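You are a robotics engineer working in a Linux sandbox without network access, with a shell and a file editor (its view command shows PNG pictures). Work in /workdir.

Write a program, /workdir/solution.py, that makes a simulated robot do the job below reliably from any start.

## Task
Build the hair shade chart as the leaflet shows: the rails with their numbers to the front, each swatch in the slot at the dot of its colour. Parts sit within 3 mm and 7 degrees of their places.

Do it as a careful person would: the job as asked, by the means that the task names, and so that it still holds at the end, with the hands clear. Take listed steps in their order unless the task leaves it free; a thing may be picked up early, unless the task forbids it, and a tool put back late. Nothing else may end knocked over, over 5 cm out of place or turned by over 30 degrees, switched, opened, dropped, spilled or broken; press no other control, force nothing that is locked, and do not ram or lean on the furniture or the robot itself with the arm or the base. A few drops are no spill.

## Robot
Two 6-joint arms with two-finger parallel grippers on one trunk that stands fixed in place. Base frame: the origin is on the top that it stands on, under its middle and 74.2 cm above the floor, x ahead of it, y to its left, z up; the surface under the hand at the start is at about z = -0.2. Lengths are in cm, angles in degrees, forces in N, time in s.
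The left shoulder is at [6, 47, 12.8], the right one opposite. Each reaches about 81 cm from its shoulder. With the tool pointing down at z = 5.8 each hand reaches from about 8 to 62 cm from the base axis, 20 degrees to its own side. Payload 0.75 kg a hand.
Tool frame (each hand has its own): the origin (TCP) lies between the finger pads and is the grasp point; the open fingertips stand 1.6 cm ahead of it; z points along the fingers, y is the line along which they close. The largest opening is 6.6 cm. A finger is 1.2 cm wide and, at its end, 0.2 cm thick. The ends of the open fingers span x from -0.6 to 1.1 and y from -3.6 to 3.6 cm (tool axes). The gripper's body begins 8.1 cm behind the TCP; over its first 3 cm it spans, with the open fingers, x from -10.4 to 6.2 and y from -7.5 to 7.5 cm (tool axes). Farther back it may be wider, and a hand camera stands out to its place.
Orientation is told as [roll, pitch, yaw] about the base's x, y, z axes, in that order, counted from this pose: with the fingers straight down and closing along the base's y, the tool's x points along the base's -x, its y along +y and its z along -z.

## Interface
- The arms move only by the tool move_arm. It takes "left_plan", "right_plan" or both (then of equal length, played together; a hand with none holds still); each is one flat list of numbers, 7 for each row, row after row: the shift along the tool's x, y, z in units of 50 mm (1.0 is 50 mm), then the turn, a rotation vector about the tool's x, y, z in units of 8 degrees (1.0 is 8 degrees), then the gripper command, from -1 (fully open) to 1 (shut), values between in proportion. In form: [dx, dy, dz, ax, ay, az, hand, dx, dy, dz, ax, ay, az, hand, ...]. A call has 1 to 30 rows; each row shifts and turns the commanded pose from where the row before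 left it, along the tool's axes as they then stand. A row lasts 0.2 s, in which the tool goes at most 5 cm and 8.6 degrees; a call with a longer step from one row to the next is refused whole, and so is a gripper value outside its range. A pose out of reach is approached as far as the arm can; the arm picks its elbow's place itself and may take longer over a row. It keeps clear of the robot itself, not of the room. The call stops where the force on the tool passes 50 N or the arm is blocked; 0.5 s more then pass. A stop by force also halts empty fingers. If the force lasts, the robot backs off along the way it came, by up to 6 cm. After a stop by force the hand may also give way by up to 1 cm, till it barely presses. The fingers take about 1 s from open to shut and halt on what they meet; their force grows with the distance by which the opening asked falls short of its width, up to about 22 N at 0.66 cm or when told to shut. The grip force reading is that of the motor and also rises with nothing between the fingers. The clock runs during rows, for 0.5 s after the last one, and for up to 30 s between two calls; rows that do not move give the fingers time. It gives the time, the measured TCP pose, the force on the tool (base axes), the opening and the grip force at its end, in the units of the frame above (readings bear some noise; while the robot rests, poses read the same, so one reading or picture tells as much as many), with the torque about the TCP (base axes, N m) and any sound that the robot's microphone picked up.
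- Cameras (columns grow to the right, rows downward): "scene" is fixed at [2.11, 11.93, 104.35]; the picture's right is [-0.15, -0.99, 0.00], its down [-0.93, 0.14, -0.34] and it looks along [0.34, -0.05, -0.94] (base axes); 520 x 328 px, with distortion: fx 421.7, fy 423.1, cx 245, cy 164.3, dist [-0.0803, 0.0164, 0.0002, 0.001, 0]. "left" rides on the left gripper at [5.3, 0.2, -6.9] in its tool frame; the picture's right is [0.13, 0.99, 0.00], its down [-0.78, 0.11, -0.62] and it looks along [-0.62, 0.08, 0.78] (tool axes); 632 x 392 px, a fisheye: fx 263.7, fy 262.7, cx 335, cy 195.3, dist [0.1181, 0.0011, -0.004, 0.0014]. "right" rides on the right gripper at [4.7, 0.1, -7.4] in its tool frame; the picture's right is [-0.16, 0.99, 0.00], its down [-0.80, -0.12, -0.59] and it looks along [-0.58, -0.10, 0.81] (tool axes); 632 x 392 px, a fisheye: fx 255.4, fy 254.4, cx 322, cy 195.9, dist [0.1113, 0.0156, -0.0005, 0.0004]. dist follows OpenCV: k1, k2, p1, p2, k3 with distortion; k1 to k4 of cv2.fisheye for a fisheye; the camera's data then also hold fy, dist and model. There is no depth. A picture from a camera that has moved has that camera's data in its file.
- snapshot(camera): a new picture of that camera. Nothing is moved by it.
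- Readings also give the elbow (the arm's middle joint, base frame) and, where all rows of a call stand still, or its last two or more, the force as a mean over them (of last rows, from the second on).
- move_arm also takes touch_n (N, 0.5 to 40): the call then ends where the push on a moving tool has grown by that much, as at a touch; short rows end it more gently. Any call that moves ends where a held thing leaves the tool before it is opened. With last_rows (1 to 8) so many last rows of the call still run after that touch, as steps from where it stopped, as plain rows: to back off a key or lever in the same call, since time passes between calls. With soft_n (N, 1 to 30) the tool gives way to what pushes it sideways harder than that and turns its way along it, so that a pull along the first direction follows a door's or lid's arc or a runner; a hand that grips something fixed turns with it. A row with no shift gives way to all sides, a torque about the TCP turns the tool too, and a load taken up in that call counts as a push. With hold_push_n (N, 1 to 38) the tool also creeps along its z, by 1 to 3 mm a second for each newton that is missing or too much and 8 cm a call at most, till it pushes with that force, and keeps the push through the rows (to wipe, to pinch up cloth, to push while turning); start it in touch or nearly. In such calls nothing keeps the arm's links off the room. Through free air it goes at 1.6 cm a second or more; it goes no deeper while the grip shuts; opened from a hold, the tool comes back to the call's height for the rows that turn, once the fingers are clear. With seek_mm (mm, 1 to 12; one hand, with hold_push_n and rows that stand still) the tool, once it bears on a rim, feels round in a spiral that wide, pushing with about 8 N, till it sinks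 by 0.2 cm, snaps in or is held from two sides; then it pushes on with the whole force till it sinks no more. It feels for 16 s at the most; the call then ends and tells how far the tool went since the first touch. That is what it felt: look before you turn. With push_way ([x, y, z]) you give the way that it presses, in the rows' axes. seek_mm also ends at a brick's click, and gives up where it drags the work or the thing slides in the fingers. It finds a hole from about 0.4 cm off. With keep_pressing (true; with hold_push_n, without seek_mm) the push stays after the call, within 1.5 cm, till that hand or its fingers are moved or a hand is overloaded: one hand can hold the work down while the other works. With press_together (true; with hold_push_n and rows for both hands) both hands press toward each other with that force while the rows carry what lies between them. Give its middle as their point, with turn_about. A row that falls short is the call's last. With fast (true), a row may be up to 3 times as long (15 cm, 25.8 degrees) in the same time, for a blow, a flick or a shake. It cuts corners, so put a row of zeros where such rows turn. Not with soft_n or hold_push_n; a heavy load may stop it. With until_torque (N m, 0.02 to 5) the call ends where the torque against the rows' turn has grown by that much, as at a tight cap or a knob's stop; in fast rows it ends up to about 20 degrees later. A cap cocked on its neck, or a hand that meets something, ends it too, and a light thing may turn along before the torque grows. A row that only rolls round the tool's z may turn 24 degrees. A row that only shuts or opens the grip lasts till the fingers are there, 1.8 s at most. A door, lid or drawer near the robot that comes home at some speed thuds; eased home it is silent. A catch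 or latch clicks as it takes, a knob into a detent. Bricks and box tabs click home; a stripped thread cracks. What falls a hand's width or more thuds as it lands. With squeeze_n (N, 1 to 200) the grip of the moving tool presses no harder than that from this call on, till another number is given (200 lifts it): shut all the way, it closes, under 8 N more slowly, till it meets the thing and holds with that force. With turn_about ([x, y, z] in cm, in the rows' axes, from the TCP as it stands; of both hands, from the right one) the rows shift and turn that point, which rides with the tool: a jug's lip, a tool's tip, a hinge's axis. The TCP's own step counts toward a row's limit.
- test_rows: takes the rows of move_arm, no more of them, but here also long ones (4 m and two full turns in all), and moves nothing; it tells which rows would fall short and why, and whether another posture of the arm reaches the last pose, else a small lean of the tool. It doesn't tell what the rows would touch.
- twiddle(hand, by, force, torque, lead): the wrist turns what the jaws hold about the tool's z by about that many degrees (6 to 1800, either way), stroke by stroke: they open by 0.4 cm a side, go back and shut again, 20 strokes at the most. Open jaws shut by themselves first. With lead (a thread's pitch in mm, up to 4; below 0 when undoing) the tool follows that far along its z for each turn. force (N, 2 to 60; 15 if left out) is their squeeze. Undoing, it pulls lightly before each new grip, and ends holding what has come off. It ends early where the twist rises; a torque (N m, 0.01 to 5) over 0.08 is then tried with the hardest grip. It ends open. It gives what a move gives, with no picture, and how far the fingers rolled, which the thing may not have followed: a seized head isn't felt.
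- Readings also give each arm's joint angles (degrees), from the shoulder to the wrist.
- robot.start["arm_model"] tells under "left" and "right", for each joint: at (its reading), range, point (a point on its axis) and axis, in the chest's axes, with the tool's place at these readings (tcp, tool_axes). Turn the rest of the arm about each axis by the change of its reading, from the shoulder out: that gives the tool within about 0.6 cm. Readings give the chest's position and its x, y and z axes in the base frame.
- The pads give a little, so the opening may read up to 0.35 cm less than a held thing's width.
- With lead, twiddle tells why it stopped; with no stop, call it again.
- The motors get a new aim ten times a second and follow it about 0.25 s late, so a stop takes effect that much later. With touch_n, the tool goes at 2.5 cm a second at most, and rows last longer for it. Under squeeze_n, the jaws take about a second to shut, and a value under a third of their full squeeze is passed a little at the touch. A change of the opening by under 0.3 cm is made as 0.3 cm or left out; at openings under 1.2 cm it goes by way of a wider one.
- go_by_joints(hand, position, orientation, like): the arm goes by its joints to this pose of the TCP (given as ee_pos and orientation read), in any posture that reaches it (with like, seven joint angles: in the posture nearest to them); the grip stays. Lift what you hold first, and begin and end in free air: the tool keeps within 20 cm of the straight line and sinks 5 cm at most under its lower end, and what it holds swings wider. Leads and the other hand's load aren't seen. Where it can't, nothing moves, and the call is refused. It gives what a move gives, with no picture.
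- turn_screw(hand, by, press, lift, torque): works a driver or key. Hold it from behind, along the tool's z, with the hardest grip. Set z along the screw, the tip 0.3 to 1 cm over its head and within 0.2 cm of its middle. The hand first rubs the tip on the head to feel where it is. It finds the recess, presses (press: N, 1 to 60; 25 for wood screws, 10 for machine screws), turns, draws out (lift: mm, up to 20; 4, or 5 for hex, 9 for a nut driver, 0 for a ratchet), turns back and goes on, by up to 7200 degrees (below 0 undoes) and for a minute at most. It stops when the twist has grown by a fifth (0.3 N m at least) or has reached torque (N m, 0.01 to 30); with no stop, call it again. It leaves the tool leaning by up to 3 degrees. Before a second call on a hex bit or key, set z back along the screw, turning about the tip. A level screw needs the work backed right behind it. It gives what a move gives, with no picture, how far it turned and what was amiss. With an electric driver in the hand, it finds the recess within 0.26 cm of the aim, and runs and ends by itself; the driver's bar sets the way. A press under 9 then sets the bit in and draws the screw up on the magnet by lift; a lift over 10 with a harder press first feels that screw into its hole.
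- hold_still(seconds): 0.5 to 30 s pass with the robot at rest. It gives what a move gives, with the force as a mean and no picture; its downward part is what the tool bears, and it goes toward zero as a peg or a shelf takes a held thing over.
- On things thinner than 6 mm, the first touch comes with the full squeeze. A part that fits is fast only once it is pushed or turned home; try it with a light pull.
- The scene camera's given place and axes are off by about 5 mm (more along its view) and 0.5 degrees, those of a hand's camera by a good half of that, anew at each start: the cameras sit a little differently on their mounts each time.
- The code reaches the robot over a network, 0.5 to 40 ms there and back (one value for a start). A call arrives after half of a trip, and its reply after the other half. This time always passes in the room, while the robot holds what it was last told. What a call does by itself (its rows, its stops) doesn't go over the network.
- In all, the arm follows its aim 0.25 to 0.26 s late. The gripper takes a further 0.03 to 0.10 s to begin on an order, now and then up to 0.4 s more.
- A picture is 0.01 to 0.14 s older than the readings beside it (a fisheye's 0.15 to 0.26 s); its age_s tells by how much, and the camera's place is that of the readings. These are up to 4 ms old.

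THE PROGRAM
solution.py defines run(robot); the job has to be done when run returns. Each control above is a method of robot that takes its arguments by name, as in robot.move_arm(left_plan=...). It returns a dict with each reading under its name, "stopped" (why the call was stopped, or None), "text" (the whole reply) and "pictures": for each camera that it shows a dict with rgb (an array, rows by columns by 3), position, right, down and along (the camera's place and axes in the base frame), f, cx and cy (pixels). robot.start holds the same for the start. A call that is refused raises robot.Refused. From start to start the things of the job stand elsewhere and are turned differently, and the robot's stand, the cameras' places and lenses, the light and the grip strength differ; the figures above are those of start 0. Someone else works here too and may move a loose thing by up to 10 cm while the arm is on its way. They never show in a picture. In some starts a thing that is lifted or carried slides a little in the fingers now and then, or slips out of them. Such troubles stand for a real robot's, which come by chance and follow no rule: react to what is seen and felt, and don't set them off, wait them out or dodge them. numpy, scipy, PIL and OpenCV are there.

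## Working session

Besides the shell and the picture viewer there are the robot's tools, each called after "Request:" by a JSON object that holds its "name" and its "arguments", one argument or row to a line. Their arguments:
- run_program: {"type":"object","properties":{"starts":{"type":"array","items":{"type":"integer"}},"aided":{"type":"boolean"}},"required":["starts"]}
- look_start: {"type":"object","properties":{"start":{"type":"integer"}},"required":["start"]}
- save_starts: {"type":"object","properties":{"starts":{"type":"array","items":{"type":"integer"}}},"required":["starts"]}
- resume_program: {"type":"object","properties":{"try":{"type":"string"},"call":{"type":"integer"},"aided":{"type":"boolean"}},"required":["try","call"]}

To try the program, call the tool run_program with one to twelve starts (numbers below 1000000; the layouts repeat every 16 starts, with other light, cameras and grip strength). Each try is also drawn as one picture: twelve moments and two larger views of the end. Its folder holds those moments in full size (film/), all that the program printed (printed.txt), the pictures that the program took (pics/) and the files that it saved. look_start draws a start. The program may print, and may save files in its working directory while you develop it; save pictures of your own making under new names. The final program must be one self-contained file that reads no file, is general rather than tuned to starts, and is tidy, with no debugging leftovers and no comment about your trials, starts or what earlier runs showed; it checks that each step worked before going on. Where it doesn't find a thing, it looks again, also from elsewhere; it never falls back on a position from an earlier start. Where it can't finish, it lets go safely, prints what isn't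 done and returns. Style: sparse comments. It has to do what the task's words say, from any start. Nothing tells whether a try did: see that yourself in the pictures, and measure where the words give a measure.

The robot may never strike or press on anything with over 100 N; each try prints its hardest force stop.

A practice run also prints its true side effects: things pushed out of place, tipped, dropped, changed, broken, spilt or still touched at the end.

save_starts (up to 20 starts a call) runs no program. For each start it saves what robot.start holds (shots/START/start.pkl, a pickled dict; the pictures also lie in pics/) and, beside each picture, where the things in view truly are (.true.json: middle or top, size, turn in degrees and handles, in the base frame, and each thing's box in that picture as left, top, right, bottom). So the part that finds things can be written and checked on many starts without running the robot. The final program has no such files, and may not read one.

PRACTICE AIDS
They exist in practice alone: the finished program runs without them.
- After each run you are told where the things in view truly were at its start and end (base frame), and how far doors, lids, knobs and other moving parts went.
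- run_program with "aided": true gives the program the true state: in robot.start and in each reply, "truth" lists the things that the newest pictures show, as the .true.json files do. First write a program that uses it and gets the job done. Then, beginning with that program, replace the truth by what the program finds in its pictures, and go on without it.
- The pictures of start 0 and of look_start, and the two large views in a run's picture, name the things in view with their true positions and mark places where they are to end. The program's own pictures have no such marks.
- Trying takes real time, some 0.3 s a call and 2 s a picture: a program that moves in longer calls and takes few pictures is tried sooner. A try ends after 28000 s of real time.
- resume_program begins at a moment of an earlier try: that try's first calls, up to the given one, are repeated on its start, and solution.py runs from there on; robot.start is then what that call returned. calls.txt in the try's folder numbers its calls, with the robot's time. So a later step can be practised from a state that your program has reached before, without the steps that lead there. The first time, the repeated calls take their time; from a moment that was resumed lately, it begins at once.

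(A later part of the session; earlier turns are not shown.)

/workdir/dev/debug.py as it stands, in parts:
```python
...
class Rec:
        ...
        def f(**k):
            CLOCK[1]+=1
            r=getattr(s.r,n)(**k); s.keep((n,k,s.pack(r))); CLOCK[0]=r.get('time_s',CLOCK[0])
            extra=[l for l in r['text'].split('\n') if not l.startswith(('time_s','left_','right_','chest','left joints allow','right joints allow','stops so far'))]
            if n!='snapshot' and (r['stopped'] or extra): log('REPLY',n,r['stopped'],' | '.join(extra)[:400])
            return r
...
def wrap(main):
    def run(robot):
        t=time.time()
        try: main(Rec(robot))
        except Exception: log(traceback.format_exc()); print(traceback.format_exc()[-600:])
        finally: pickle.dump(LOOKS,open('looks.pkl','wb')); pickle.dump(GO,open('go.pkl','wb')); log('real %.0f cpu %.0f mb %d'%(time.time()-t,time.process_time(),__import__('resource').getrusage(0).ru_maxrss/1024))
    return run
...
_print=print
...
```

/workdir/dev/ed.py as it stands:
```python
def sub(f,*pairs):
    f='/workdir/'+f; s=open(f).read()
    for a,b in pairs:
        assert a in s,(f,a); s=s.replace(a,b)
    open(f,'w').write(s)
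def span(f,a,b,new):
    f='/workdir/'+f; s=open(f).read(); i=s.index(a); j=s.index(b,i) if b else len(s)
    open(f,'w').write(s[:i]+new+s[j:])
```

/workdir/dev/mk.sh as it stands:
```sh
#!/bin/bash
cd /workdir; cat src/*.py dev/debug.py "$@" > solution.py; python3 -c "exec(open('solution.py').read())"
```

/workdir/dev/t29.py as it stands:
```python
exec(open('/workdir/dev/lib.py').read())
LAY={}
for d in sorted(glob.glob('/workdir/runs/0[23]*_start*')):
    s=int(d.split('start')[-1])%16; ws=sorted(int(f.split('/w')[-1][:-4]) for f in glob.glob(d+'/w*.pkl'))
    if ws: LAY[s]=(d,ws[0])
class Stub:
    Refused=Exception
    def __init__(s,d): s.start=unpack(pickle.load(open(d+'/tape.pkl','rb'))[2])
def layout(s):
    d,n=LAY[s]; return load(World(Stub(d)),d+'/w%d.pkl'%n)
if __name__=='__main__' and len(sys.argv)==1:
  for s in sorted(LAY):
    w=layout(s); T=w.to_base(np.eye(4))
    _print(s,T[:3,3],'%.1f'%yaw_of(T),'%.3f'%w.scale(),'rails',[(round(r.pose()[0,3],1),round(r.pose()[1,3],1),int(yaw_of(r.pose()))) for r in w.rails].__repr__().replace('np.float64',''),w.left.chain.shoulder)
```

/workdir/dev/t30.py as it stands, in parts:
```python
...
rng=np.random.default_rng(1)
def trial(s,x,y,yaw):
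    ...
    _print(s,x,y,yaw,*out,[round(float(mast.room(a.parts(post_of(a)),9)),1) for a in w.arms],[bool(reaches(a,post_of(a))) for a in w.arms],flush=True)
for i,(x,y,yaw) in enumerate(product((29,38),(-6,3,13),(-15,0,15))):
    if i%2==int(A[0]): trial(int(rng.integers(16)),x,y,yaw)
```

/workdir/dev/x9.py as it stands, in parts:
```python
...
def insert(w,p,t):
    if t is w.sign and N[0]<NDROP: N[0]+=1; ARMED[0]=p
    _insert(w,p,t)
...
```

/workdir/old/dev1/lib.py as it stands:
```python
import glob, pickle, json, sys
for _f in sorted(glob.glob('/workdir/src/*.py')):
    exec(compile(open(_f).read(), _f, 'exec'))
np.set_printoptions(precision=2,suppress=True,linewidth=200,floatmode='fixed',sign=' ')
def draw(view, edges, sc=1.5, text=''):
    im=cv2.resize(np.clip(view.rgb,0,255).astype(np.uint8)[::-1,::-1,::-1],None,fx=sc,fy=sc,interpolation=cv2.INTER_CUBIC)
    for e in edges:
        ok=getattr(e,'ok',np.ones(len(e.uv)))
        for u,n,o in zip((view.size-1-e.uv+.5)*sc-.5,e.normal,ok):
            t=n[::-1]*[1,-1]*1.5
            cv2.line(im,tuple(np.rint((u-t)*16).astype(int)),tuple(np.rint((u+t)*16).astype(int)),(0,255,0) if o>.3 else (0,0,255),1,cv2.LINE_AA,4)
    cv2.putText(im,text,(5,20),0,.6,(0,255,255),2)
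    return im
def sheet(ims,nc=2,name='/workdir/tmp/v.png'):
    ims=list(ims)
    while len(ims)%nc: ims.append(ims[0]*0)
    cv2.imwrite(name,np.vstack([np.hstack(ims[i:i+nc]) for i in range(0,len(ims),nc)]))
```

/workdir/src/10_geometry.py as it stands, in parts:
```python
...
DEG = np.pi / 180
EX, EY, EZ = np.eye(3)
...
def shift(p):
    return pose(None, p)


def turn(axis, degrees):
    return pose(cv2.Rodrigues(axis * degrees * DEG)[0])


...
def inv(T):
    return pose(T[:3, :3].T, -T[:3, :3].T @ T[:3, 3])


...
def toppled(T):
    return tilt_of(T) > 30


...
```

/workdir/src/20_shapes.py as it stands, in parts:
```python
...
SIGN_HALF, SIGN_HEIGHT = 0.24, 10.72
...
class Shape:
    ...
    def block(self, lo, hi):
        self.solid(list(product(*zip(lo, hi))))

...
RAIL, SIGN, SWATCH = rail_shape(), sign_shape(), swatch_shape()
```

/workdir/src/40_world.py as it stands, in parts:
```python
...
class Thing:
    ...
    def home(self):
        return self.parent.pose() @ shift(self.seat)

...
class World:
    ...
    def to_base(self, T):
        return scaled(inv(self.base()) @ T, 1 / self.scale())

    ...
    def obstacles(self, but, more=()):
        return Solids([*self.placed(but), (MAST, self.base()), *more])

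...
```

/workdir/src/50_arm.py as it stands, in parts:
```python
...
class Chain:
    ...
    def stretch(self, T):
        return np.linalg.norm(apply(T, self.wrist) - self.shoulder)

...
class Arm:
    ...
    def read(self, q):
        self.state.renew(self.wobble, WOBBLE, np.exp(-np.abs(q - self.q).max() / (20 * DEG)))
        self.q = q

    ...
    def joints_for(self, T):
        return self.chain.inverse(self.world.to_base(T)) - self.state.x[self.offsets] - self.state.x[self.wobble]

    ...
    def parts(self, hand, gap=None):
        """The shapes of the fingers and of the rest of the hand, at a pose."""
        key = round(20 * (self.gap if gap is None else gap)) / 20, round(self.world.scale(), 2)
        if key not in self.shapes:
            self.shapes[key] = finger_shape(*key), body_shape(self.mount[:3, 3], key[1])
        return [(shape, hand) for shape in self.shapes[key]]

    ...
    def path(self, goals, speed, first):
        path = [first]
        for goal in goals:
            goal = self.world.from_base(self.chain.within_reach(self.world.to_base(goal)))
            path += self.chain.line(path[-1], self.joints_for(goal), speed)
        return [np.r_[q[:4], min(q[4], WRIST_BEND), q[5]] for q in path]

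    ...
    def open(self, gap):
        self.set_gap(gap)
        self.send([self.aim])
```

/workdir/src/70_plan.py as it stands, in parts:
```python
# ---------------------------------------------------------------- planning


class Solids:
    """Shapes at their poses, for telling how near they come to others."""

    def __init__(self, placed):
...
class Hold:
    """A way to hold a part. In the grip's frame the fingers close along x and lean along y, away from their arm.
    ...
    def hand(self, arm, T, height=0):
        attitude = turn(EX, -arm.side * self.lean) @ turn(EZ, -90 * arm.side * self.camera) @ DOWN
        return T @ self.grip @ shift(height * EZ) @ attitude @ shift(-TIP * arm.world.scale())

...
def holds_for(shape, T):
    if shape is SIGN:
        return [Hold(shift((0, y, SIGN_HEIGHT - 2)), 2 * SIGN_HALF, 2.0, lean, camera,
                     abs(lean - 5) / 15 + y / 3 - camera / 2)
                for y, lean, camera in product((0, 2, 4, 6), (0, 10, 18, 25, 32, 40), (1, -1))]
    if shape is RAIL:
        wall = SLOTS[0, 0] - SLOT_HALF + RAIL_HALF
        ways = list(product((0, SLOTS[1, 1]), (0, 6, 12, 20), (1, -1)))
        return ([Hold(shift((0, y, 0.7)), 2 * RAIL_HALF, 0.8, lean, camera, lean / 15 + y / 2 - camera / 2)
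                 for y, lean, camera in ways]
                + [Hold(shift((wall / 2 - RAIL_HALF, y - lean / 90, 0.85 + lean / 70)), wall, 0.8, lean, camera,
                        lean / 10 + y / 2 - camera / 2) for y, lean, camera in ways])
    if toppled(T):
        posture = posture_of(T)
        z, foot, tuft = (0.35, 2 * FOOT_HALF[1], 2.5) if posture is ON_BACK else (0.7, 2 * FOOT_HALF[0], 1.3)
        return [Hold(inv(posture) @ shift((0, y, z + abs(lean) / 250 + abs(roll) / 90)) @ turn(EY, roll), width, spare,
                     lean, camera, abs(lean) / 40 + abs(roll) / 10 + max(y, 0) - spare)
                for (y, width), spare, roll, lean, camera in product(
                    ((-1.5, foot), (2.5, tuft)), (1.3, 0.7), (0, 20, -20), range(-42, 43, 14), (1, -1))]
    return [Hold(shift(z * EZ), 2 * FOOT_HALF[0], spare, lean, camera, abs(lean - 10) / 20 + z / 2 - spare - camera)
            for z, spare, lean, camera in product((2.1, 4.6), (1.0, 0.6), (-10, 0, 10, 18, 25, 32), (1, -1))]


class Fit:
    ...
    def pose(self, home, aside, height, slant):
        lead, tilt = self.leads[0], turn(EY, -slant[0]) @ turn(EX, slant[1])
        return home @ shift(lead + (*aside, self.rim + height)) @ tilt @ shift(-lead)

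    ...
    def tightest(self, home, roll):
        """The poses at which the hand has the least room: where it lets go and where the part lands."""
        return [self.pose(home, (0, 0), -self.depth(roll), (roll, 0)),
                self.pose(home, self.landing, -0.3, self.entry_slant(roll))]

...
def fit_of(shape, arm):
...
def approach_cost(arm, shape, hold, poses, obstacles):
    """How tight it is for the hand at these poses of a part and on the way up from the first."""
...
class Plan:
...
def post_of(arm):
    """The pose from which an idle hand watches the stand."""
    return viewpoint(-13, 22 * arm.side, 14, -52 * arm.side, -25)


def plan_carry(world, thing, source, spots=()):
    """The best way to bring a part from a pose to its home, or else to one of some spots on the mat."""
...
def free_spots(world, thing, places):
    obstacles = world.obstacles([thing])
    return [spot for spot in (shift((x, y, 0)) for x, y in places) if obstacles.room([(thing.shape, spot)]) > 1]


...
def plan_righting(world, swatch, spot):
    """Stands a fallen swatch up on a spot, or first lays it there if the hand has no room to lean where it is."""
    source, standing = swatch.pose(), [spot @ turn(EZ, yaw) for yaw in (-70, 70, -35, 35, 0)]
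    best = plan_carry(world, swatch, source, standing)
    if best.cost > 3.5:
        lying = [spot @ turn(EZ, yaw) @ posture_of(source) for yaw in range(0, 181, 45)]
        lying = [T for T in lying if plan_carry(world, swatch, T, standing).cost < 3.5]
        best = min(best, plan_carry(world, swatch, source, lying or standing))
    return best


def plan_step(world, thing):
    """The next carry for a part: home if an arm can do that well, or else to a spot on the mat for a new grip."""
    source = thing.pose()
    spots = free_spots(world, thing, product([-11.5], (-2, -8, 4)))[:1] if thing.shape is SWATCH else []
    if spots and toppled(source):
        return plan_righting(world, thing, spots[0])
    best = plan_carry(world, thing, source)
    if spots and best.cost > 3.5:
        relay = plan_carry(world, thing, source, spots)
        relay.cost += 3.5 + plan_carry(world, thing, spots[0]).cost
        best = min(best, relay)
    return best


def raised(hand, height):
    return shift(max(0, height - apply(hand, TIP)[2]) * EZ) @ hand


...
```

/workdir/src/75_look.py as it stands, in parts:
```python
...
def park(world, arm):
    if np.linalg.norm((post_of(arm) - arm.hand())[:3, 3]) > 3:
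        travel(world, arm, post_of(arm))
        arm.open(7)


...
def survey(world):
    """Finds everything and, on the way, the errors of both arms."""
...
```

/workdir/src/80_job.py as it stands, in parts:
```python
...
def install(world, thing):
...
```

```bash
cd /workdir && export OMP_NUM_THREADS=1; python3 - <<'E'
s=open('/workdir/dev/t30.py').read()
s=s[:s.index('for i,(x,y,yaw)')]+'''
SEEN=[(34.3,10.9,6),(34.3,9.6,6),(36,4.4,8),(32,-2.1,13),(32,-.9,9),(34.6,4.7,-5),(34,2.9,-2),(32.2,-3,5),(32.4,1,-6),(30.2,2.1,-13),(31.6,4.2,-10),(33.7,-.6,-10),(32.2,-1.4,10),(35.5,3.8,7),(36.7,3.1,-7),(32.1,-2,8)]
CASES={'corner':list(product((29,38),(-6,3,13),(-15,0,15))),'mirror':[(x,-y,-a) for x,y,a in SEEN],
 'wide':[tuple(float(v) for v in np.round(np.array(SEEN[i%16])*[1,m,m]+rng.normal(size=3)*(1.2,2.5,2.5),1)) for i,m in enumerate([1]*16+[-1]*16)]}
for i,c in enumerate(CASES[A[1]]):
    s=int(rng.integers(16))
    if i%2==int(A[0]): trial(s,*c)
'''
open('/workdir/dev/t30.py','w').write(s)
open('/workdir/dev/t30.sh','w').write('''export OMP_NUM_THREADS=1; cd /workdir; (timeout 560 python3 dev/t30.py 0 $1 > tmp/a.txt 2>&1 & timeout 560 python3 dev/t30.py 1 $1 > tmp/b.txt 2>&1; wait); cat tmp/a.txt tmp/b.txt | sort -k3,3n | sed 's/ .True, True.//; s/ .9.0, 9.0.//'\n''')
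E
time bash dev/t30.sh mirror; bash dev/t30.sh wide; grep -h "===== .* rail\|===== header" runs/0{19,24,27,29,31,33}_*/log.txt | awk '{print $4,$5,$8,$10,$12,$13,$14,$15,$16,$17}' | sort | uniq -c | sort -k2,2 -k1,1nr
```

```text
5 34.3 -10.9 -6 head:NONE warm:3.7(l20 y4) cool:6.2(l20 y4)
10 34.3 -9.6 -6 head:7.5(l40 y6) warm:2.7(l20 y0) cool:NONE grey:3.4
11 34.6 -4.7 5 cool:4.6(l0 y4) purp:2.8 [7.9, 9.0]
12 36 -4.4 -8 head:4.0(l40 y6) cool:4.1(l6 y4) purp:2.9
14 31.6 -4.2 10 cool:2.6(l6 y0) [5.2, 9.0]
10 35.5 -3.8 -7 head:3.5(l40 y4) cool:4.7(l6 y4) purp:2.9
1 36.7 -3.1 7 cool:3.6(l0 y4)
8 34 -2.9 2 cool:3.8(l0 y4) purp:2.8
6 30.2 -2.1 13 purp:5.5 [6.0, 9.0]
2 32.4 -1 6 purp:3.3
13 33.7 0.6 10 purp:3.6 blue:2.9
0 32 0.9 -9 purp:3.3 blue:2.7 [9.0, 8.0]
5 32.2 1.4 -10 purp:4.0 blue:2.7 [9.0, 7.2]
12 32.1 2 -8 blue:2.9 [9.0, 7.9]
6 32 2.1 -13 blue:2.9 [9.0, 6.0]
10 32.2 3 -5 blue:2.9 [9.0, 8.4]
4 35.0 -8.7 -5.2 head:5.3(l40 y6) cool:21.3(l20 y4)
5 33.3 -7.8 -7.3 head:4.5(l40 y6) cool:21.3(l12 y4)
15 37.1 -7.1 -5.7 head:8.5(l40 y6) cool:NONE grey:3.4
5 31.6 -5.5 10.4 cool:3.9(l0 y4) [4.1, 9.0]
2 31.5 -5.3 11.9 cool:3.8(l0 y4) [3.6, 9.0]
3 33.3 -4.2 3.8 cool:2.9(l0 y4) purp:2.9 [8.3, 9.0]
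2 29.1 -3.7 -6.4 cool:3.8(l0 y4)
4 33.9 -3.5 7.0 purp:3.1 [8.1, 9.0]
3 31.3 -3.0 9.3 [6.5, 9.0]
1 35.5 -2.7 -5.8 head:2.6(l40 y2) cool:3.1(l0 y4)
14 37.8 -2.5 6.8 cool:3.6(l6 y4) purp:3.6 blue:2.9
6 32.4 -2.0 14.4 [5.5, 9.0]
12 32.2 -1.9 6.7 purp:2.9 [8.6, 9.0]
0 31.1 -1.3 7.8 purp:2.8 [7.7, 9.0]
12 34.3 -1.0 -2.1 purp:3.6 blue:2.9
8 32.0 -1.0 -13.8 purp:3.3 [9.0, 7.5]
10 31.9 0.2 7.5 purp:3.4 blue:2.8
1 36.6 0.7 -7.2 cool:2.5(l0 y0) blue:3.4
10 35.6 0.7 5.3 blue:3.4
1 31.4 0.9 6.6 blue:2.8
13 36.2 1.0 -8.3 blue:2.9
14 34.1 1.4 -10.9 blue:2.9 [9.0, 7.7]
13 32.1 1.6 -11.5 purp:3.6 blue:2.9 [9.0, 7.2]
8 33.1 2.3 -2.0 purp:4.0 blue:2.7
6 29.7 2.6 -12.5 blue:2.9 [9.0, 5.7]
4 33.3 3.1 -11.6 blue:3.1 [9.0, 6.3]
4 31.8 4.6 -13.6 blue:4.3 [9.0, 4.0]
11 35.3 4.8 -5.7 teal:2.8 [9.0, 8.1]
12 35.4 5.9 8.9 teal:3.6 gree:2.9
15 32.5 6.1 -5.7 teal:2.9 [9.0, 6.0]
10 32.7 11.9 7.1 gree:3.4 [9.0, 8.4]
5 34.7 13.0 6.8 gree:3.9
     88 rail left 0.0, w1.7 lean 0 cam 1 roll 0
     32 rail left 0.0, w1.7 lean 0 cam 1 roll 6
     11 rail left -0.1, w1.7 lean 6 cam 1 roll 6
      3 rail left -0.1, w1.7 lean 6 cam 1 roll 0
      1 rail left 0.0, w1.7 lean 0 cam -1 roll 6
      1 rail left 4.4, w1.7 lean 0 cam 1 roll 6
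     35 sign left 0.0, w0.5 lean 25 cam 1 roll 0
      7 sign left 0.0, w0.5 lean 10 cam 1 roll 0
      5 sign left 0.0, w0.5 lean 32 cam 1 roll 0
      5 sign left 0.0, w0.5 lean 40 cam 1 roll 0
real	0m18.757s
user	0m31.327s
sys	0m0.117s
```

```bash
cd /workdir && export OMP_NUM_THREADS=1; cat > tmp/t.py <<'E'
import sys; sys.argv=['x','y']
exec(open('/workdir/dev/t29.py').read())
for s,x,y,yaw in ((5,34.3,-10.9,-6),(0,38,-6,-15),(0,36,-12,8)):
    w=layout(s); z=w.to_base(np.eye(4))[2,3]
    w.state.x[w.block[:6]]=0; w.origin=inv(shift((x,y,z))@turn(EZ,yaw)); a=w.left; _print(a.chain.wrist)
    ob=w.obstacles([w.sign],w.right.parts(post_of(w.right),6.6)); f=fit_of(SIGN,a)
    for yy,lean in product((0,4,7),(40,50,60,70)):
        h=Hold(shift((0,yy,SIGN_HEIGHT-2)),.48,2,lean,1,0)
        P=[w.sign.pose()]+f.tightest(w.sign.home(),0)
        _print(yy,lean,*[('%.1f'%a.chain.stretch(w.to_base(h.hand(a,T))),(a.joints_for(h.hand(a,T))/DEG)[3:].round().astype(int).tolist()) for T in P],'%.1f %.1f'%(approach_cost(a,SIGN,h,P[:1],ob),approach_cost(a,SIGN,h,P[1:],ob)))
E
python3 tmp/t.py
```

```text
[ -0.01  -0.00 -19.98]
0 40 ('49.7', [-44, 63, 90]) ('62.1', [-29, 76, 42]) ('63.7', [-26, 81, 40]) 0.0 inf
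0 50 ('48.5', [-56, 64, 101]) ('59.6', [-41, 61, 54]) ('61.0', [-34, 73, 44]) 0.0 inf
0 60 ('47.6', [-68, 67, 111]) ('57.4', [-57, 50, 70]) ('58.6', [-49, 56, 61]) 0.0 3.1
0 70 ('47.0', [-78, 72, 119]) ('55.7', [-76, 47, 88]) ('56.7', [-66, 49, 78]) 0.0 0.0
4 40 ('48.9', [-44, 66, 95]) ('59.5', [-32, 69, 50]) ('61.2', [-27, 83, 42]) 0.0 inf
4 50 ('47.9', [-56, 67, 104]) ('57.1', [-45, 57, 63]) ('58.6', [-38, 64, 55]) 0.0 3.0
4 60 ('47.2', [-66, 70, 113]) ('55.0', [-62, 50, 79]) ('56.3', [-53, 54, 69]) 0.0 0.0
4 70 ('46.7', [-75, 75, 121]) ('53.4', [-80, 49, 95]) ('54.4', [-70, 50, 85]) 0.0 0.0
7 40 ('48.5', [-44, 67, 98]) ('57.7', [-34, 65, 55]) ('59.5', [-29, 75, 48]) 0.0 inf
7 50 ('47.7', [-55, 70, 107]) ('55.4', [-48, 56, 68]) ('56.9', [-41, 62, 60]) 0.0 0.0
7 60 ('47.1', [-65, 73, 115]) ('53.3', [-64, 51, 84]) ('54.7', [-55, 54, 74]) 0.0 0.0
7 70 ('46.8', [-73, 78, 122]) ('51.7', [-81, 51, 99]) ('52.8', [-72, 52, 89]) 0.0 0.0
[ -0.00  -0.00 -19.98]
0 40 ('60.2', [-41, 91, 83]) ('63.6', [-36, 84, 55]) ('64.9', [-32, 87, 53]) inf inf
0 50 ('59.7', [-51, 89, 89]) ('61.6', [-45, 79, 59]) ('62.9', [-41, 82, 56]) inf inf
0 60 ('59.3', [-61, 88, 94]) ('60.0', [-58, 69, 71]) ('61.0', [-51, 77, 61]) inf inf
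0 70 ('59.1', [-71, 90, 98]) ('58.7', [-72, 65, 85]) ('59.5', [-65, 67, 77]) inf inf
4 40 ('60.2', [-42, 94, 86]) ('61.8', [-37, 86, 57]) ('63.3', [-33, 90, 55]) inf inf
4 50 ('59.9', [-51, 93, 90]) ('60.0', [-48, 76, 67]) ('61.3', [-43, 85, 58]) inf inf
4 60 ('59.6', [-61, 93, 94]) ('58.5', [-60, 69, 79]) ('59.6', [-54, 73, 71]) inf inf
4 70 ('59.6', [-70, 94, 97]) ('57.3', [-74, 67, 91]) ('58.1', [-67, 68, 83]) inf 1.5
7 40 ('60.4', [-42, 98, 87]) ('60.7', [-38, 88, 59]) ('62.1', [-34, 91, 57]) inf inf
7 50 ('60.2', [-51, 96, 90]) ('59.0', [-49, 74, 73]) ('60.3', [-44, 82, 64]) inf inf
7 60 ('60.1', [-61, 97, 93]) ('57.5', [-62, 70, 84]) ('58.6', [-56, 73, 76]) inf 3.0
7 70 ('60.1', [-70, 98, 95]) ('56.4', [-74, 69, 94]) ('57.2', [-68, 70, 86]) inf 0.1
[ -0.00  -0.00 -19.98]
0 40 ('43.5', [-47, 48, 84]) ('60.5', [-22, 68, 30]) ('62.3', [-19, 77, 27]) 0.0 inf
0 50 ('41.5', [-64, 48, 100]) ('57.5', [-36, 46, 45]) ('59.2', [-29, 56, 37]) 0.0 5.1
0 60 ('39.9', [-79, 52, 116]) ('55.0', [-56, 35, 65]) ('56.4', [-44, 41, 53]) 0.0 0.0
0 70 ('38.7', [-92, 58, 129]) ('53.0', [-84, 31, 92]) ('54.0', [-69, 33, 77]) 0.0 0.0
4 40 ('41.7', [-48, 50, 89]) ('57.3', [-26, 56, 39]) ('59.2', [-22, 67, 33]) 0.0 5.4
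4 50 ('39.9', [-64, 51, 105]) ('54.4', [-41, 42, 53]) ('56.1', [-33, 50, 44]) 0.0 0.0
4 60 ('38.4', [-78, 55, 119]) ('51.8', [-64, 34, 75]) ('53.4', [-51, 38, 62]) 0.0 0.0
4 70 ('37.4', [-89, 62, 131]) ('49.8', [-90, 33, 102]) ('51.0', [-75, 33, 86]) 0.0 0.0
7 40 ('40.6', [-49, 52, 93]) ('55.0', [-29, 52, 44]) ('57.0', [-23, 61, 38]) 0.0 0.0
7 50 ('38.9', [-63, 54, 107]) ('52.1', [-45, 40, 59]) ('54.0', [-36, 47, 49]) 0.0 0.0
7 60 ('37.6', [-76, 58, 121]) ('49.6', [-68, 34, 82]) ('51.2', [-55, 38, 67]) 0.0 0.0
7 70 ('36.7', [-86, 65, 132]) ('47.6', [-94, 35, 107]) ('48.8', [-79, 35, 91]) 0.0 0.0
```

```bash
cd /workdir && python3 - <<'E'
import sys; sys.path.insert(0,'dev')
from ed import *
s=open('src/70_plan.py').read()
a=s.index('def plan_step'); b=s.index('def raised')
s=s[:a]+'''def plan_relay(world, thing, spot):
    relay = plan_carry(world, thing, thing.pose(), [spot])
    relay.cost += DETOUR + plan_carry(world, thing, spot).cost
    return relay


def plan_step(world, thing):
    """The next carry for a part: home if an arm can do that well, or else to a spot on the mat for a new grip."""
    fallen = thing.shape is SWATCH and toppled(thing.pose())
    best = Plan(np.inf) if fallen else plan_carry(world, thing, thing.pose())
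    spots = [] if thing is world.sign else free_spots(world, thing, product([-11.5], (-2, -8, 2.5)))
    for i, spot in enumerate(spots):
        if best.cost > DETOUR + 2 * i:
            best = min(best, (plan_righting if fallen else plan_relay)(world, thing, spot))
    return best


'''+s[b:]
s=s.replace("if best.cost > 3.5:","if best.cost > DETOUR:").replace("standing).cost < 3.5]","standing).cost < DETOUR]")
s=s.replace("planning\n\n\nclass Solids","planning\n\nDETOUR = 3.5  # the cost of putting a part down on its way\n\n\nclass Solids")
s=s.replace("(0, 10, 18, 25, 32, 40), (1, -1))]","(0, 10, 18, 25, 32, 40, 48, 56, 64), (1, -1))]")
open('src/70_plan.py','w').write(s)
E
grep -n "3\.5" src/70_plan.py; bash dev/t30.sh mirror | head -8; bash dev/t30.sh wide | head -12;  bash dev/t30.sh corner
```

```text
3:DETOUR = 3.5  # the cost of putting a part down on its way
5 34.3 -10.9 -6 head:4.1(l64 y2)
10 34.3 -9.6 -6 head:3.4(l64 y0) warm:2.7(l20 y0)
11 34.6 -4.7 5 purp:2.8 [7.9, 9.0]
12 36 -4.4 -8 head:2.9(l56 y0) purp:2.9
14 31.6 -4.2 10 cool:2.6(l6 y0) [5.2, 9.0]
10 35.5 -3.8 -7 head:2.8(l48 y0) purp:2.9
1 36.7 -3.1 7 cool:3.6(l0 y4)
8 34 -2.9 2 cool:3.8(l0 y4) purp:2.8
4 35.0 -8.7 -5.2 head:3.2(l56 y0)
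5 33.3 -7.8 -7.3 head:3.0(l56 y0)
15 37.1 -7.1 -5.7 head:3.4(l64 y0) purp:2.9
5 31.6 -5.5 10.4 cool:3.9(l0 y4) [4.1, 9.0]
2 31.5 -5.3 11.9 cool:3.8(l0 y4) [3.6, 9.0]
3 33.3 -4.2 3.8 cool:2.9(l0 y4) purp:2.9 [8.3, 9.0]
2 29.1 -3.7 -6.4 cool:3.8(l0 y4)
4 33.9 -3.5 7.0 purp:3.1 [8.1, 9.0]
3 31.3 -3.0 9.3 [6.5, 9.0]
1 35.5 -2.7 -5.8 cool:3.1(l0 y4)
14 37.8 -2.5 6.8 cool:3.6(l6 y4) purp:3.6 blue:2.9
6 32.4 -2.0 14.4 [5.5, 9.0]
10 29 -6 0 cool:2.9(l0 y4) [6.8, 9.0]
12 29 -6 15 natu:NONE cool:2.9(l0 y4) [1.2, 9.0]
13 38 -6 15 purp:2.9 [6.9, 9.0]
14 38 -6 0 head:2.9(l56 y0) purp:2.9
5 29 -6 -15 cool:4.3(l0 y4)
6 38 -6 -15 head:6.7(l64 y6) purp:5.9
0 29 3 0 purp:4.0 blue:2.7
1 38 3 15 teal:3.4 gree:2.8
10 38 3 0 teal:2.9
11 29 3 15 blue:2.8 [7.8, 9.0]
5 38 3 -15 head:2.9(l56 y0) blue:4.0 teal:2.7 [9.0, 6.7]
6 29 3 -15 blue:2.9 [9.0, 4.1]
10 29 13 0 gree:2.9 oran:3.2 [9.0, 2.9]
12 38 13 -15 gree:4.6 yell:3.2 [9.0, 3.7]
2 29 13 15 gree:3.3 [9.0, 8.5]
4 38 13 0 yell:3.2
5 38 13 15 gree:NONE
8 29 13 -15 teal:4.0 gree:2.6 [9.0, -2.9]
```

```bash
cd /workdir && python3 - <<'E'
import sys; sys.path.insert(0,'dev')
from ed import *
sub('src/70_plan.py',("(-10, 0, 10, 18, 25, 32), (1, -1))]","(-10, 0, 10, 18, 25, 32, 42), (1, -1))]"))
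E
bash dev/t30.sh corner | grep NONE; cat > dev/x10.py <<'E'
# forces the holds of layouts that lie farther to the right; only sign and rails
RNG=np.random.default_rng(int(time.time()*1000)%2**31); LEAN=RNG.choice([48,56,64]); MODES=list(RNG.permutation(3)); MODE=[None]
_holds=holds_for
def holds_for(shape,T):
    H=_holds(shape,T)
    if shape is SIGN: return [h for h in H if h.lean>=LEAN]
    if shape is RAIL and T[1,3]>15 and MODE[0]==0: return [h for h in H if h.grip[1,3]>2]
    if shape is RAIL and T[1,3]>15 and MODE[0]==1: return [h for h in H if h.lean>15]
    return H
_pc=plan_carry
def plan_carry(w,t,source,spots=()):
    if t.shape is RAIL and MODE[0]==2 and not spots:
        if source[1,3]>15: return Plan(np.inf)
        NO.append(w.left)
    try: return _pc(w,t,source,spots)
    finally: NO.clear()
NO=[]; _reaches=reaches
def reaches(a,h): return a not in NO and _reaches(a,h)
def build(world):
    survey(world)
    install(world, world.sign)
    for r,MODE[0] in zip(world.rails,MODES): install(world,r)
    for arm in world.arms: park(world, arm)
undone=lambda w:[t.name for t in w.things[2:6] if not t.mounted]
main=run
run=wrap(main)
E
bash dev/mk.sh dev/x10.py
```

```text
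12 29 -6 15 natu:NONE cool:2.9(l0 y4) [1.2, 9.0]
```

Request:
{"name": "run_program", "arguments": {
  "starts": [7,11,14,15,4,8,12,9],
  "aided": true
}}

```text
start 7: the program ran to its end; ended at 379 s after 169 calls; force stops 0; side effects: none; picture: runs/034_start7/film.png
truly, at the start (base frame, cm): header sign middle [41.9, 24.8, 5.2], turned 95.0 degrees; natural shade rail middle [35.5, 23.5, 1.0], turned -84.0 degrees; hair swatch middle [42.7, -24.6, 3.5], turned 95.0 degrees; hair swatch middle [27.6, -34.8, 3.5], turned -85.0 degrees; hair swatch middle [42.3, -20.1, 3.5], turned 95.0 degrees; hair swatch middle [26.9, -25.9, 3.5], turned -85.0 degrees; hair swatch middle [46.1, -37.6, 3.5], turned 81.0 degrees; warm shade rail middle [27.5, 24.8, 1.0], turned -84.0 degrees; hair swatch middle [40.9, -28.1, 3.5], turned 95.0 degrees; hair swatch middle [35.9, -38.6, 3.5], turned -85.0 degrees; hair swatch middle [27.3, -30.4, 3.5], turned -85.0 degrees; hair swatch middle [28.0, -39.3, 3.5], turned -85.0 degrees; hair swatch middle [35.2, -29.7, 3.5], turned 88.0 degrees; cool shade rail middle [21.4, 23.1, 1.0], turned -85.0 degrees; hair swatch middle [34.4, -20.7, 3.5], turned -85.0 degrees; hair swatch middle [26.5, -21.4, 3.5], turned -85.0 degrees
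truly, at the end (base frame, cm): header sign middle [40.7, -2.4, 10.0], turned 95.0 degrees; natural shade rail middle [28.1, -3.5, 2.3], turned -85.0 degrees; hair swatch middle [42.7, -24.6, 3.5], turned 95.0 degrees; hair swatch middle [27.7, -34.8, 3.5], turned -85.0 degrees; hair swatch middle [42.3, -20.1, 3.5], turned 95.0 degrees; hair swatch middle [26.9, -25.9, 3.5], turned -85.0 degrees; hair swatch middle [46.1, -37.6, 3.5], turned 81.0 degrees; warm shade rail middle [32.7, -3.1, 4.2], turned -85.0 degrees; hair swatch middle [40.9, -28.1, 3.5], turned 95.0 degrees; hair swatch middle [35.9, -38.6, 3.5], turned -85.0 degrees; hair swatch middle [27.3, -30.4, 3.5], turned -85.0 degrees; hair swatch middle [28.0, -39.3, 3.5], turned -85.0 degrees; hair swatch middle [35.2, -29.7, 3.5], turned 88.0 degrees; cool shade rail middle [37.3, -2.8, 6.0], turned -85.0 degrees; hair swatch middle [34.4, -20.7, 3.5], turned -85.0 degrees; hair swatch middle [26.5, -21.4, 3.5], turned -85.0 degrees
natural rail: the natural rail is not where it was
The chart is complete.

start 11: the simulator could not run this start; take another

start 14: the program ran to its end; ended at 430 s after 203 calls; force stops 0; side effects: none; picture: runs/034_start14/film.png
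truly, at the start (base frame, cm): header sign middle [51.9, 29.8, 5.5], turned 83.0 degrees; natural shade rail middle [45.4, 30.2, 1.2], turned -90.0 degrees; hair swatch middle [42.1, -24.5, 3.7], turned 83.0 degrees; hair swatch middle [25.4, -27.2, 3.7], turned -97.0 degrees; hair swatch middle [40.5, -15.4, 3.7], turned 90.0 degrees; hair swatch middle [26.5, -18.0, 3.7], turned -97.0 degrees; hair swatch middle [38.8, -33.3, 3.7], turned 96.0 degrees; warm shade rail middle [37.7, 30.6, 1.2], turned -97.0 degrees; hair swatch middle [34.0, -23.6, 3.7], turned -100.0 degrees; hair swatch middle [34.5, -19.0, 3.7], turned 80.0 degrees; hair swatch middle [25.9, -22.6, 3.7], turned -97.0 degrees; hair swatch middle [24.9, -31.7, 3.7], turned -97.0 degrees; hair swatch middle [35.1, -14.4, 3.7], turned 83.0 degrees; cool shade rail middle [31.0, 32.3, 1.2], turned -97.0 degrees; hair swatch middle [30.9, -32.6, 3.7], turned -98.0 degrees; hair swatch middle [27.0, -13.5, 3.7], turned -97.0 degrees
truly, at the end (base frame, cm): header sign middle [45.4, 2.1, 10.4], turned 83.0 degrees; natural shade rail middle [32.4, 3.7, 2.5], turned -97.0 degrees; hair swatch middle [42.1, -24.5, 3.7], turned 83.0 degrees; hair swatch middle [25.4, -27.2, 3.7], turned -97.0 degrees; hair swatch middle [40.5, -15.5, 3.7], turned 90.0 degrees; hair swatch middle [26.5, -18.1, 3.7], turned -97.0 degrees; hair swatch middle [38.8, -33.4, 3.7], turned 96.0 degrees; warm shade rail middle [37.2, 3.1, 4.4], turned -97.0 degrees; hair swatch middle [34.0, -23.6, 3.7], turned -100.0 degrees; hair swatch middle [34.5, -19.0, 3.7], turned 80.0 degrees; hair swatch middle [25.9, -22.6, 3.7], turned -97.0 degrees; hair swatch middle [24.9, -31.7, 3.7], turned -97.0 degrees; hair swatch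 middle [35.1, -14.5, 3.7], turned 83.0 degrees; cool shade rail middle [42.0, 2.5, 6.3], turned -97.0 degrees; hair swatch middle [30.9, -32.7, 3.7], turned -98.0 degrees; hair swatch middle [27.0, -13.5, 3.7], turned -97.0 degrees
The chart is complete.

start 15: the program ran to its end; ended at 472 s after 209 calls; force stops 0; side effects: none; picture: runs/034_start15/film.png
truly, at the start (base frame, cm): header sign middle [40.0, 27.7, 6.0], turned 98.0 degrees; natural shade rail middle [33.2, 27.0, 1.6], turned 104.0 degrees; hair swatch middle [44.1, -23.4, 4.2], turned 98.0 degrees; hair swatch middle [29.2, -35.1, 4.2], turned -82.0 degrees; hair swatch middle [45.5, -32.6, 4.2], turned -83.0 degrees; hair swatch middle [27.8, -25.8, 4.2], turned -82.0 degrees; hair swatch middle [36.6, -29.2, 4.2], turned -82.0 degrees; warm shade rail middle [24.5, 27.1, 1.6], turned 98.0 degrees; hair swatch middle [35.9, -38.8, 4.2], turned 107.0 degrees; hair swatch middle [39.4, -33.1, 4.2], turned -70.0 degrees; hair swatch middle [28.5, -30.5, 4.2], turned -82.0 degrees; hair swatch middle [29.9, -39.7, 4.2], turned -82.0 degrees; hair swatch middle [46.2, -37.2, 4.2], turned -78.0 degrees; cool shade rail middle [18.9, 24.6, 1.6], turned -82.0 degrees; hair swatch middle [44.8, -28.0, 4.2], turned 98.0 degrees; hair swatch middle [27.1, -21.2, 4.2], turned -82.0 degrees
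truly, at the end (base frame, cm): header sign middle [40.5, -0.9, 11.0], turned 98.0 degrees; natural shade rail middle [27.6, -2.8, 3.0], turned -82.0 degrees; hair swatch middle [44.1, -23.4, 4.2], turned 98.0 degrees; hair swatch middle [29.2, -35.1, 4.2], turned -82.0 degrees; hair swatch middle [45.5, -32.6, 4.2], turned -83.0 degrees; hair swatch middle [27.8, -25.8, 4.2], turned -82.0 degrees; hair swatch middle [36.6, -29.2, 4.2], turned -82.0 degrees; warm shade rail middle [32.4, -2.1, 4.9], turned -82.0 degrees; hair swatch middle [35.9, -38.8, 4.2], turned 107.0 degrees; hair swatch middle [39.4, -33.1, 4.2], turned -70.0 degrees; hair swatch middle [28.5, -30.4, 4.2], turned -82.0 degrees; hair swatch middle [29.9, -39.7, 4.2], turned -82.0 degrees; hair swatch middle [46.2, -37.2, 4.2], turned -78.0 degrees; cool shade rail middle [37.2, -1.4, 6.9], turned -82.0 degrees; hair swatch middle [44.8, -28.0, 4.2], turned 98.0 degrees; hair swatch middle [27.1, -21.2, 4.2], turned -82.0 degrees
header sign: the header sign is not where it was
The chart is complete.

start 4: the program ran to its end; ended at 375 s after 174 calls; force stops 0; side effects: none; picture: runs/034_start4/film.png
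truly, at the start (base frame, cm): header sign middle [37.0, 28.7, 5.4], turned 99.0 degrees; natural shade rail middle [31.5, 24.8, 1.2], turned -84.0 degrees; hair swatch middle [45.8, -34.7, 3.6], turned 99.0 degrees; hair swatch middle [29.5, -32.8, 3.6], turned -81.0 degrees; hair swatch middle [43.7, -21.5, 3.6], turned 99.0 degrees; hair swatch middle [28.1, -24.0, 3.6], turned -81.0 degrees; hair swatch middle [44.4, -25.9, 3.6], turned 101.0 degrees; warm shade rail middle [25.5, 25.3, 1.2], turned -81.0 degrees; hair swatch middle [35.3, -33.3, 3.6], turned 111.0 degrees; hair swatch middle [38.0, -35.9, 3.6], turned -81.0 degrees; hair swatch middle [28.8, -28.4, 3.6], turned -81.0 degrees; hair swatch middle [30.2, -37.2, 3.6], turned -81.0 degrees; hair swatch middle [35.2, -18.3, 3.6], turned 101.0 degrees; cool shade rail middle [19.0, 24.2, 1.2], turned -81.0 degrees; hair swatch middle [42.2, -30.7, 3.6], turned -75.0 degrees; hair swatch middle [27.4, -19.6, 3.6], turned -81.0 degrees
truly, at the end (base frame, cm): header sign middle [40.1, 0.3, 10.2], turned 99.0 degrees; natural shade rail middle [27.6, -1.6, 2.5], turned -81.0 degrees; hair swatch middle [45.8, -34.7, 3.6], turned 99.0 degrees; hair swatch middle [29.5, -32.8, 3.6], turned -81.0 degrees; hair swatch middle [43.7, -21.5, 3.6], turned 99.0 degrees; hair swatch middle [28.1, -24.0, 3.6], turned -81.0 degrees; hair swatch middle [44.4, -25.9, 3.6], turned 101.0 degrees; warm shade rail middle [32.2, -0.9, 4.3], turned -81.0 degrees; hair swatch middle [35.3, -33.3, 3.6], turned 111.0 degrees; hair swatch middle [38.0, -35.9, 3.6], turned -81.0 degrees; hair swatch middle [28.8, -28.4, 3.6], turned -81.0 degrees; hair swatch middle [30.2, -37.2, 3.6], turned -81.0 degrees; hair swatch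 middle [35.2, -18.3, 3.6], turned 101.0 degrees; cool shade rail middle [36.8, -0.3, 6.2], turned -81.0 degrees; hair swatch middle [42.2, -30.7, 3.6], turned -75.0 degrees; hair swatch middle [27.4, -19.6, 3.6], turned -81.0 degrees
The chart is complete.

start 8: the program ran to its end; ended at 561 s after 252 calls; force stops 0; side effects: none; picture: runs/034_start8/film.png
truly, at the start (base frame, cm): header sign middle [47.5, 28.2, 5.4], turned 84.0 degrees; natural shade rail middle [32.7, 29.8, 0.9], turned 84.0 degrees; hair swatch middle [28.6, -16.6, 3.6], turned -105.0 degrees; hair swatch middle [20.8, -31.0, 3.6], turned -96.0 degrees; hair swatch middle [29.6, -27.1, 3.6], turned 88.0 degrees; hair swatch middle [21.8, -21.5, 3.6], turned -96.0 degrees; hair swatch middle [27.0, -30.6, 3.6], turned -85.0 degrees; warm shade rail middle [39.5, 30.0, 0.9], turned 90.0 degrees; hair swatch middle [37.5, -32.7, 3.6], turned -96.0 degrees; hair swatch middle [28.6, -36.6, 3.6], turned -96.0 degrees; hair swatch middle [21.3, -26.2, 3.6], turned -96.0 degrees; hair swatch middle [20.3, -35.7, 3.6], turned -96.0 degrees; hair swatch middle [35.9, -27.0, 3.6], turned 76.0 degrees; cool shade rail middle [25.9, 30.5, 0.9], turned -96.0 degrees; hair swatch middle [37.0, -37.5, 3.6], turned -93.0 degrees; hair swatch middle [22.3, -16.8, 3.6], turned -96.0 degrees
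truly, at the end (base frame, cm): header sign middle [40.8, -0.8, 10.5], turned 84.0 degrees; natural shade rail middle [27.6, 0.7, 2.3], turned -96.0 degrees; hair swatch middle [28.6, -16.6, 3.6], turned -105.0 degrees; hair swatch middle [20.8, -31.0, 3.6], turned -96.0 degrees; hair swatch middle [29.6, -27.2, 3.6], turned 88.0 degrees; hair swatch middle [21.8, -21.6, 3.6], turned -96.0 degrees; hair swatch middle [27.0, -30.6, 3.6], turned -85.0 degrees; warm shade rail middle [32.6, 0.2, 4.3], turned -96.0 degrees; hair swatch middle [37.5, -32.8, 3.6], turned -96.0 degrees; hair swatch middle [28.6, -36.6, 3.6], turned -96.0 degrees; hair swatch middle [21.3, -26.3, 3.6], turned -96.0 degrees; hair swatch middle [20.3, -35.7, 3.6], turned -96.0 degrees; hair swatch middle [35.9, -27.1, 3.6], turned 76.0 degrees; cool shade rail middle [37.5, -0.3, 6.3], turned -96.0 degrees; hair swatch middle [37.0, -37.5, 3.6], turned -93.0 degrees; hair swatch middle [22.3, -16.8, 3.6], turned -96.0 degrees
The chart is complete.

start 12: the program ran to its end; ended at 499 s after 233 calls; force stops 0; side effects: none; picture: runs/034_start12/film.png
truly, at the start (base frame, cm): header sign middle [39.4, 27.9, 5.5], turned 100.0 degrees; natural shade rail middle [25.2, 25.5, 1.2], turned 100.0 degrees; hair swatch middle [44.7, -22.5, 3.7], turned -86.0 degrees; hair swatch middle [30.2, -34.4, 3.7], turned -80.0 degrees; hair swatch middle [41.6, -18.0, 3.7], turned 85.0 degrees; hair swatch middle [28.7, -25.3, 3.7], turned -80.0 degrees; hair swatch middle [47.1, -36.1, 3.7], turned 100.0 degrees; warm shade rail middle [30.9, 27.5, 1.2], turned 102.0 degrees; hair swatch middle [37.5, -28.4, 3.7], turned -80.0 degrees; hair swatch middle [35.9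, -19.4, 3.7], turned 96.0 degrees; hair swatch middle [29.4, -29.8, 3.7], turned -80.0 degrees; hair swatch middle [31.0, -38.9, 3.7], turned -80.0 degrees; hair swatch middle [38.3, -33.0, 3.7], turned -80.0 degrees; cool shade rail middle [18.6, 24.3, 1.2], turned -80.0 degrees; hair swatch middle [43.4, -27.6, 3.7], turned -67.0 degrees; hair swatch middle [27.9, -20.8, 3.7], turned -80.0 degrees
truly, at the end (base frame, cm): header sign middle [40.8, -0.5, 10.5], turned 100.0 degrees; natural shade rail middle [28.0, -2.6, 2.5], turned -80.0 degrees; hair swatch middle [44.7, -22.5, 3.7], turned -86.0 degrees; hair swatch middle [30.2, -34.4, 3.7], turned -80.0 degrees; hair swatch middle [41.6, -18.0, 3.7], turned 85.0 degrees; hair swatch middle [28.7, -25.3, 3.7], turned -80.0 degrees; hair swatch middle [47.1, -36.1, 3.7], turned 100.0 degrees; warm shade rail middle [32.6, -1.9, 4.4], turned -80.0 degrees; hair swatch middle [37.5, -28.5, 3.7], turned -80.0 degrees; hair swatch middle [35.9, -19.4, 3.7], turned 96.0 degrees; hair swatch middle [29.4, -29.9, 3.7], turned -80.0 degrees; hair swatch middle [31.0, -38.9, 3.7], turned -80.0 degrees; hair swatch middle [38.3, -33.0, 3.7], turned -80.0 degrees; cool shade rail middle [37.4, -1.0, 6.3], turned -80.0 degrees; hair swatch middle [43.4, -27.6, 3.7], turned -67.0 degrees; hair swatch middle [27.9, -20.8, 3.7], turned -80.0 degrees
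The chart is complete.

start 9: the program ran to its end; ended at 394 s after 182 calls; force stops 0; side effects: none; picture: runs/034_start9/film.png
truly, at the start (base frame, cm): header sign middle [48.7, 26.1, 5.6], turned 76.0 degrees; natural shade rail middle [34.8, 31.0, 1.2], turned 72.0 degrees; hair swatch middle [23.5, -25.3, 3.8], turned 76.0 degrees; hair swatch middle [14.3, -27.8, 3.8], turned -104.0 degrees; hair swatch middle [25.8, -16.3, 3.8], turned -104.0 degrees; hair swatch middle [16.6, -18.8, 3.8], turned -104.0 degrees; hair swatch middle [29.2, -36.4, 3.8], turned -102.0 degrees; warm shade rail middle [41.1, 28.1, 1.2], turned 76.0 degrees; hair swatch middle [31.5, -27.4, 3.8], turned -108.0 degrees; hair swatch middle [30.4, -31.9, 3.8], turned 76.0 degrees; hair swatch middle [15.5, -23.3, 3.8], turned -104.0 degrees; hair swatch middle [13.2, -32.4, 3.8], turned -104.0 degrees; hair swatch middle [21.2, -34.4, 3.8], turned -104.0 degrees; cool shade rail middle [27.9, 31.4, 1.2], turned -104.0 degrees; hair swatch middle [32.7, -22.9, 3.8], turned -102.0 degrees; hair swatch middle [17.8, -14.2, 3.8], turned -104.0 degrees
truly, at the end (base frame, cm): header sign middle [38.2, -0.3, 10.7], turned 76.0 degrees; natural shade rail middle [25.4, 3.0, 2.6], turned -104.0 degrees; hair swatch middle [23.5, -25.3, 3.8], turned 76.0 degrees; hair swatch middle [14.3, -27.8, 3.8], turned -104.0 degrees; hair swatch middle [25.8, -16.3, 3.8], turned -104.0 degrees; hair swatch middle [16.6, -18.8, 3.8], turned -104.0 degrees; hair swatch middle [29.2, -36.4, 3.8], turned -102.0 degrees; warm shade rail middle [30.1, 1.7, 4.5], turned -104.0 degrees; hair swatch middle [31.5, -27.4, 3.8], turned -108.0 degrees; hair swatch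 middle [30.4, -31.9, 3.8], turned 76.0 degrees; hair swatch middle [15.5, -23.3, 3.8], turned -104.0 degrees; hair swatch middle [13.2, -32.4, 3.8], turned -104.0 degrees; hair swatch middle [21.2, -34.4, 3.8], turned -104.0 degrees; cool shade rail middle [34.8, 0.5, 6.5], turned -104.0 degrees; hair swatch middle [32.7, -22.8, 3.8], turned -102.0 degrees; hair swatch middle [17.8, -14.2, 3.8], turned -104.0 degrees
warm rail: the hand is blocked
The chart is complete.
```

```bash
cd /workdir && for d in runs/034_start*; do echo $d; awk '/=====/{printf "\n  %s %s %s %s %s %s %s l%s cam%s roll%s %s:",$1,$3,$5,$6,$8,$10,"",$13,$15,$17,$18} / OUT$/{printf " x%s",$1} / IN$/{printf " in"} /SETBACK/{printf " {%s}",$0} /placed/{printf " %s",$4}' $d/log.txt 2>/dev/null; echo; done | grep -v '^$' | cut -c1-190
```

```text
runs/034_start12
  [31] header left c3.4 0.0, w0.5  l64 cam1 roll0 : in HOME HOME AWAY
  [86] header left c3.4 0.0, w0.5  l64 cam1 roll0 : in HOME
  [119] natural left c1.7 4.4, w1.7  l0 cam1 roll0 : in HOME
  [145] warm left c2.5 0.0, w3.8  l0 cam1 roll0 spot: AWAY
  [165] warm right c-0.5 0.0, w1.7  l0 cam1 roll0 : in HOME
  [188] cool left c5.0 0.0, w3.8  l20 cam1 roll0 spot: AWAY
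  [208] cool right c0.7 0.0, w1.7  l0 cam1 roll6 : in HOME
runs/034_start14
  [31] header left c3.4 0.0, w0.5  l64 cam1 roll0 : x[67] x[78] x[97] in HOME
  [117] natural left c3.1 0.0, w3.8  l0 cam1 roll0 spot: AWAY
  [135] natural right c0.1 -0.1, w1.7  l6 cam1 roll0 : in HOME
  [157] warm left c1.5 -0.2, w1.7  l20 cam1 roll0 : in HOME
  [181] cool left c2.9 4.4, w1.7  l0 cam1 roll6 : in HOME
runs/034_start15
  [31] header left c3.4 0.0, w0.5  l64 cam1 roll0 : {[38] SETBACK header sign: the header sign is not where it was}
  [50] header left c3.4 0.0, w0.5  l64 cam1 roll0 : in HOME HOME HOME
  [102] natural left c1.7 4.4, w1.7  l0 cam1 roll0 : x[123] in HOME
  [139] warm left c1.5 -0.2, w1.7  l20 cam1 roll0 : in HOME
  [163] cool left c3.7 0.0, w3.8  l0 cam1 roll0 spot: AWAY
  [180] cool right c0.7 0.0, w1.7  l0 cam1 roll6 : in HOME
runs/034_start4
  [31] header left c2.9 0.0, w0.5  l56 cam1 roll0 : in HOME
  [71] natural left c1.7 4.4, w1.7  l0 cam1 roll0 : in HOME
  [92] warm left c1.5 -0.2, w1.7  l20 cam1 roll0 : in HOME
  [119] cool left c3.6 0.0, w3.8  l0 cam1 roll0 spot: AWAY
  [136] cool right c0.6 0.0, w1.7  l0 cam1 roll3 : x[157] in HOME
runs/034_start7
  [31] header left c2.4 0.0, w0.5  l48 cam1 roll0 : in HOME
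  [68] natural left c1.5 -0.2, w1.7  l20 cam1 roll0 : {[72] SETBACK natural rail: the natural rail is not where it was}
  [84] natural left c4.0 -0.2, w1.7  l20 cam1 roll0 : in HOME
  [104] warm left c1.7 4.4, w1.7  l0 cam1 roll0 : in HOME
  [125] cool left c3.7 0.0, w3.8  l0 cam1 roll0 spot: AWAY
  [142] cool right c0.7 0.0, w1.7  l0 cam1 roll6 : in HOME
runs/034_start8
  [31] header left c3.4 0.0, w0.5  l64 cam1 roll0 : x[60] x[74] x[96] in HOME
  [125] natural left c2.5 0.0, w3.8  l0 cam1 roll0 spot: AWAY
  [146] natural right c-0.5 0.0, w1.7  l0 cam1 roll0 : x[166] in HOME
  [180] warm left c1.7 4.4, w1.7  l0 cam1 roll0 : in HOME
  [208] cool left c5.7 0.0, w3.8  l20 cam1 roll0 spot: AWAY
  [225] cool left c1.4 0.0, w1.7  l0 cam1 roll6 : in HOME
runs/034_start9
  [31] header left c2.4 0.0, w0.5  l48 cam1 roll0 : in HOME
  [58] natural left c1.7 4.4, w1.7  l0 cam1 roll0 : in HOME
  [83] warm left c1.5 -0.2, w1.7  l20 cam1 roll0 : {[92] SETBACK warm rail: the hand is blocked}
  [92] warm left c2.5 -0.2, w1.7  l20 cam1 roll0 : in HOME
  [117] cool left c4.5 0.0, w3.8  l0 cam1 roll0 spot: AWAY
  [134] cool right c1.5 0.0, w1.7  l0 cam1 roll6 : x[152] x[160] in HOME
```

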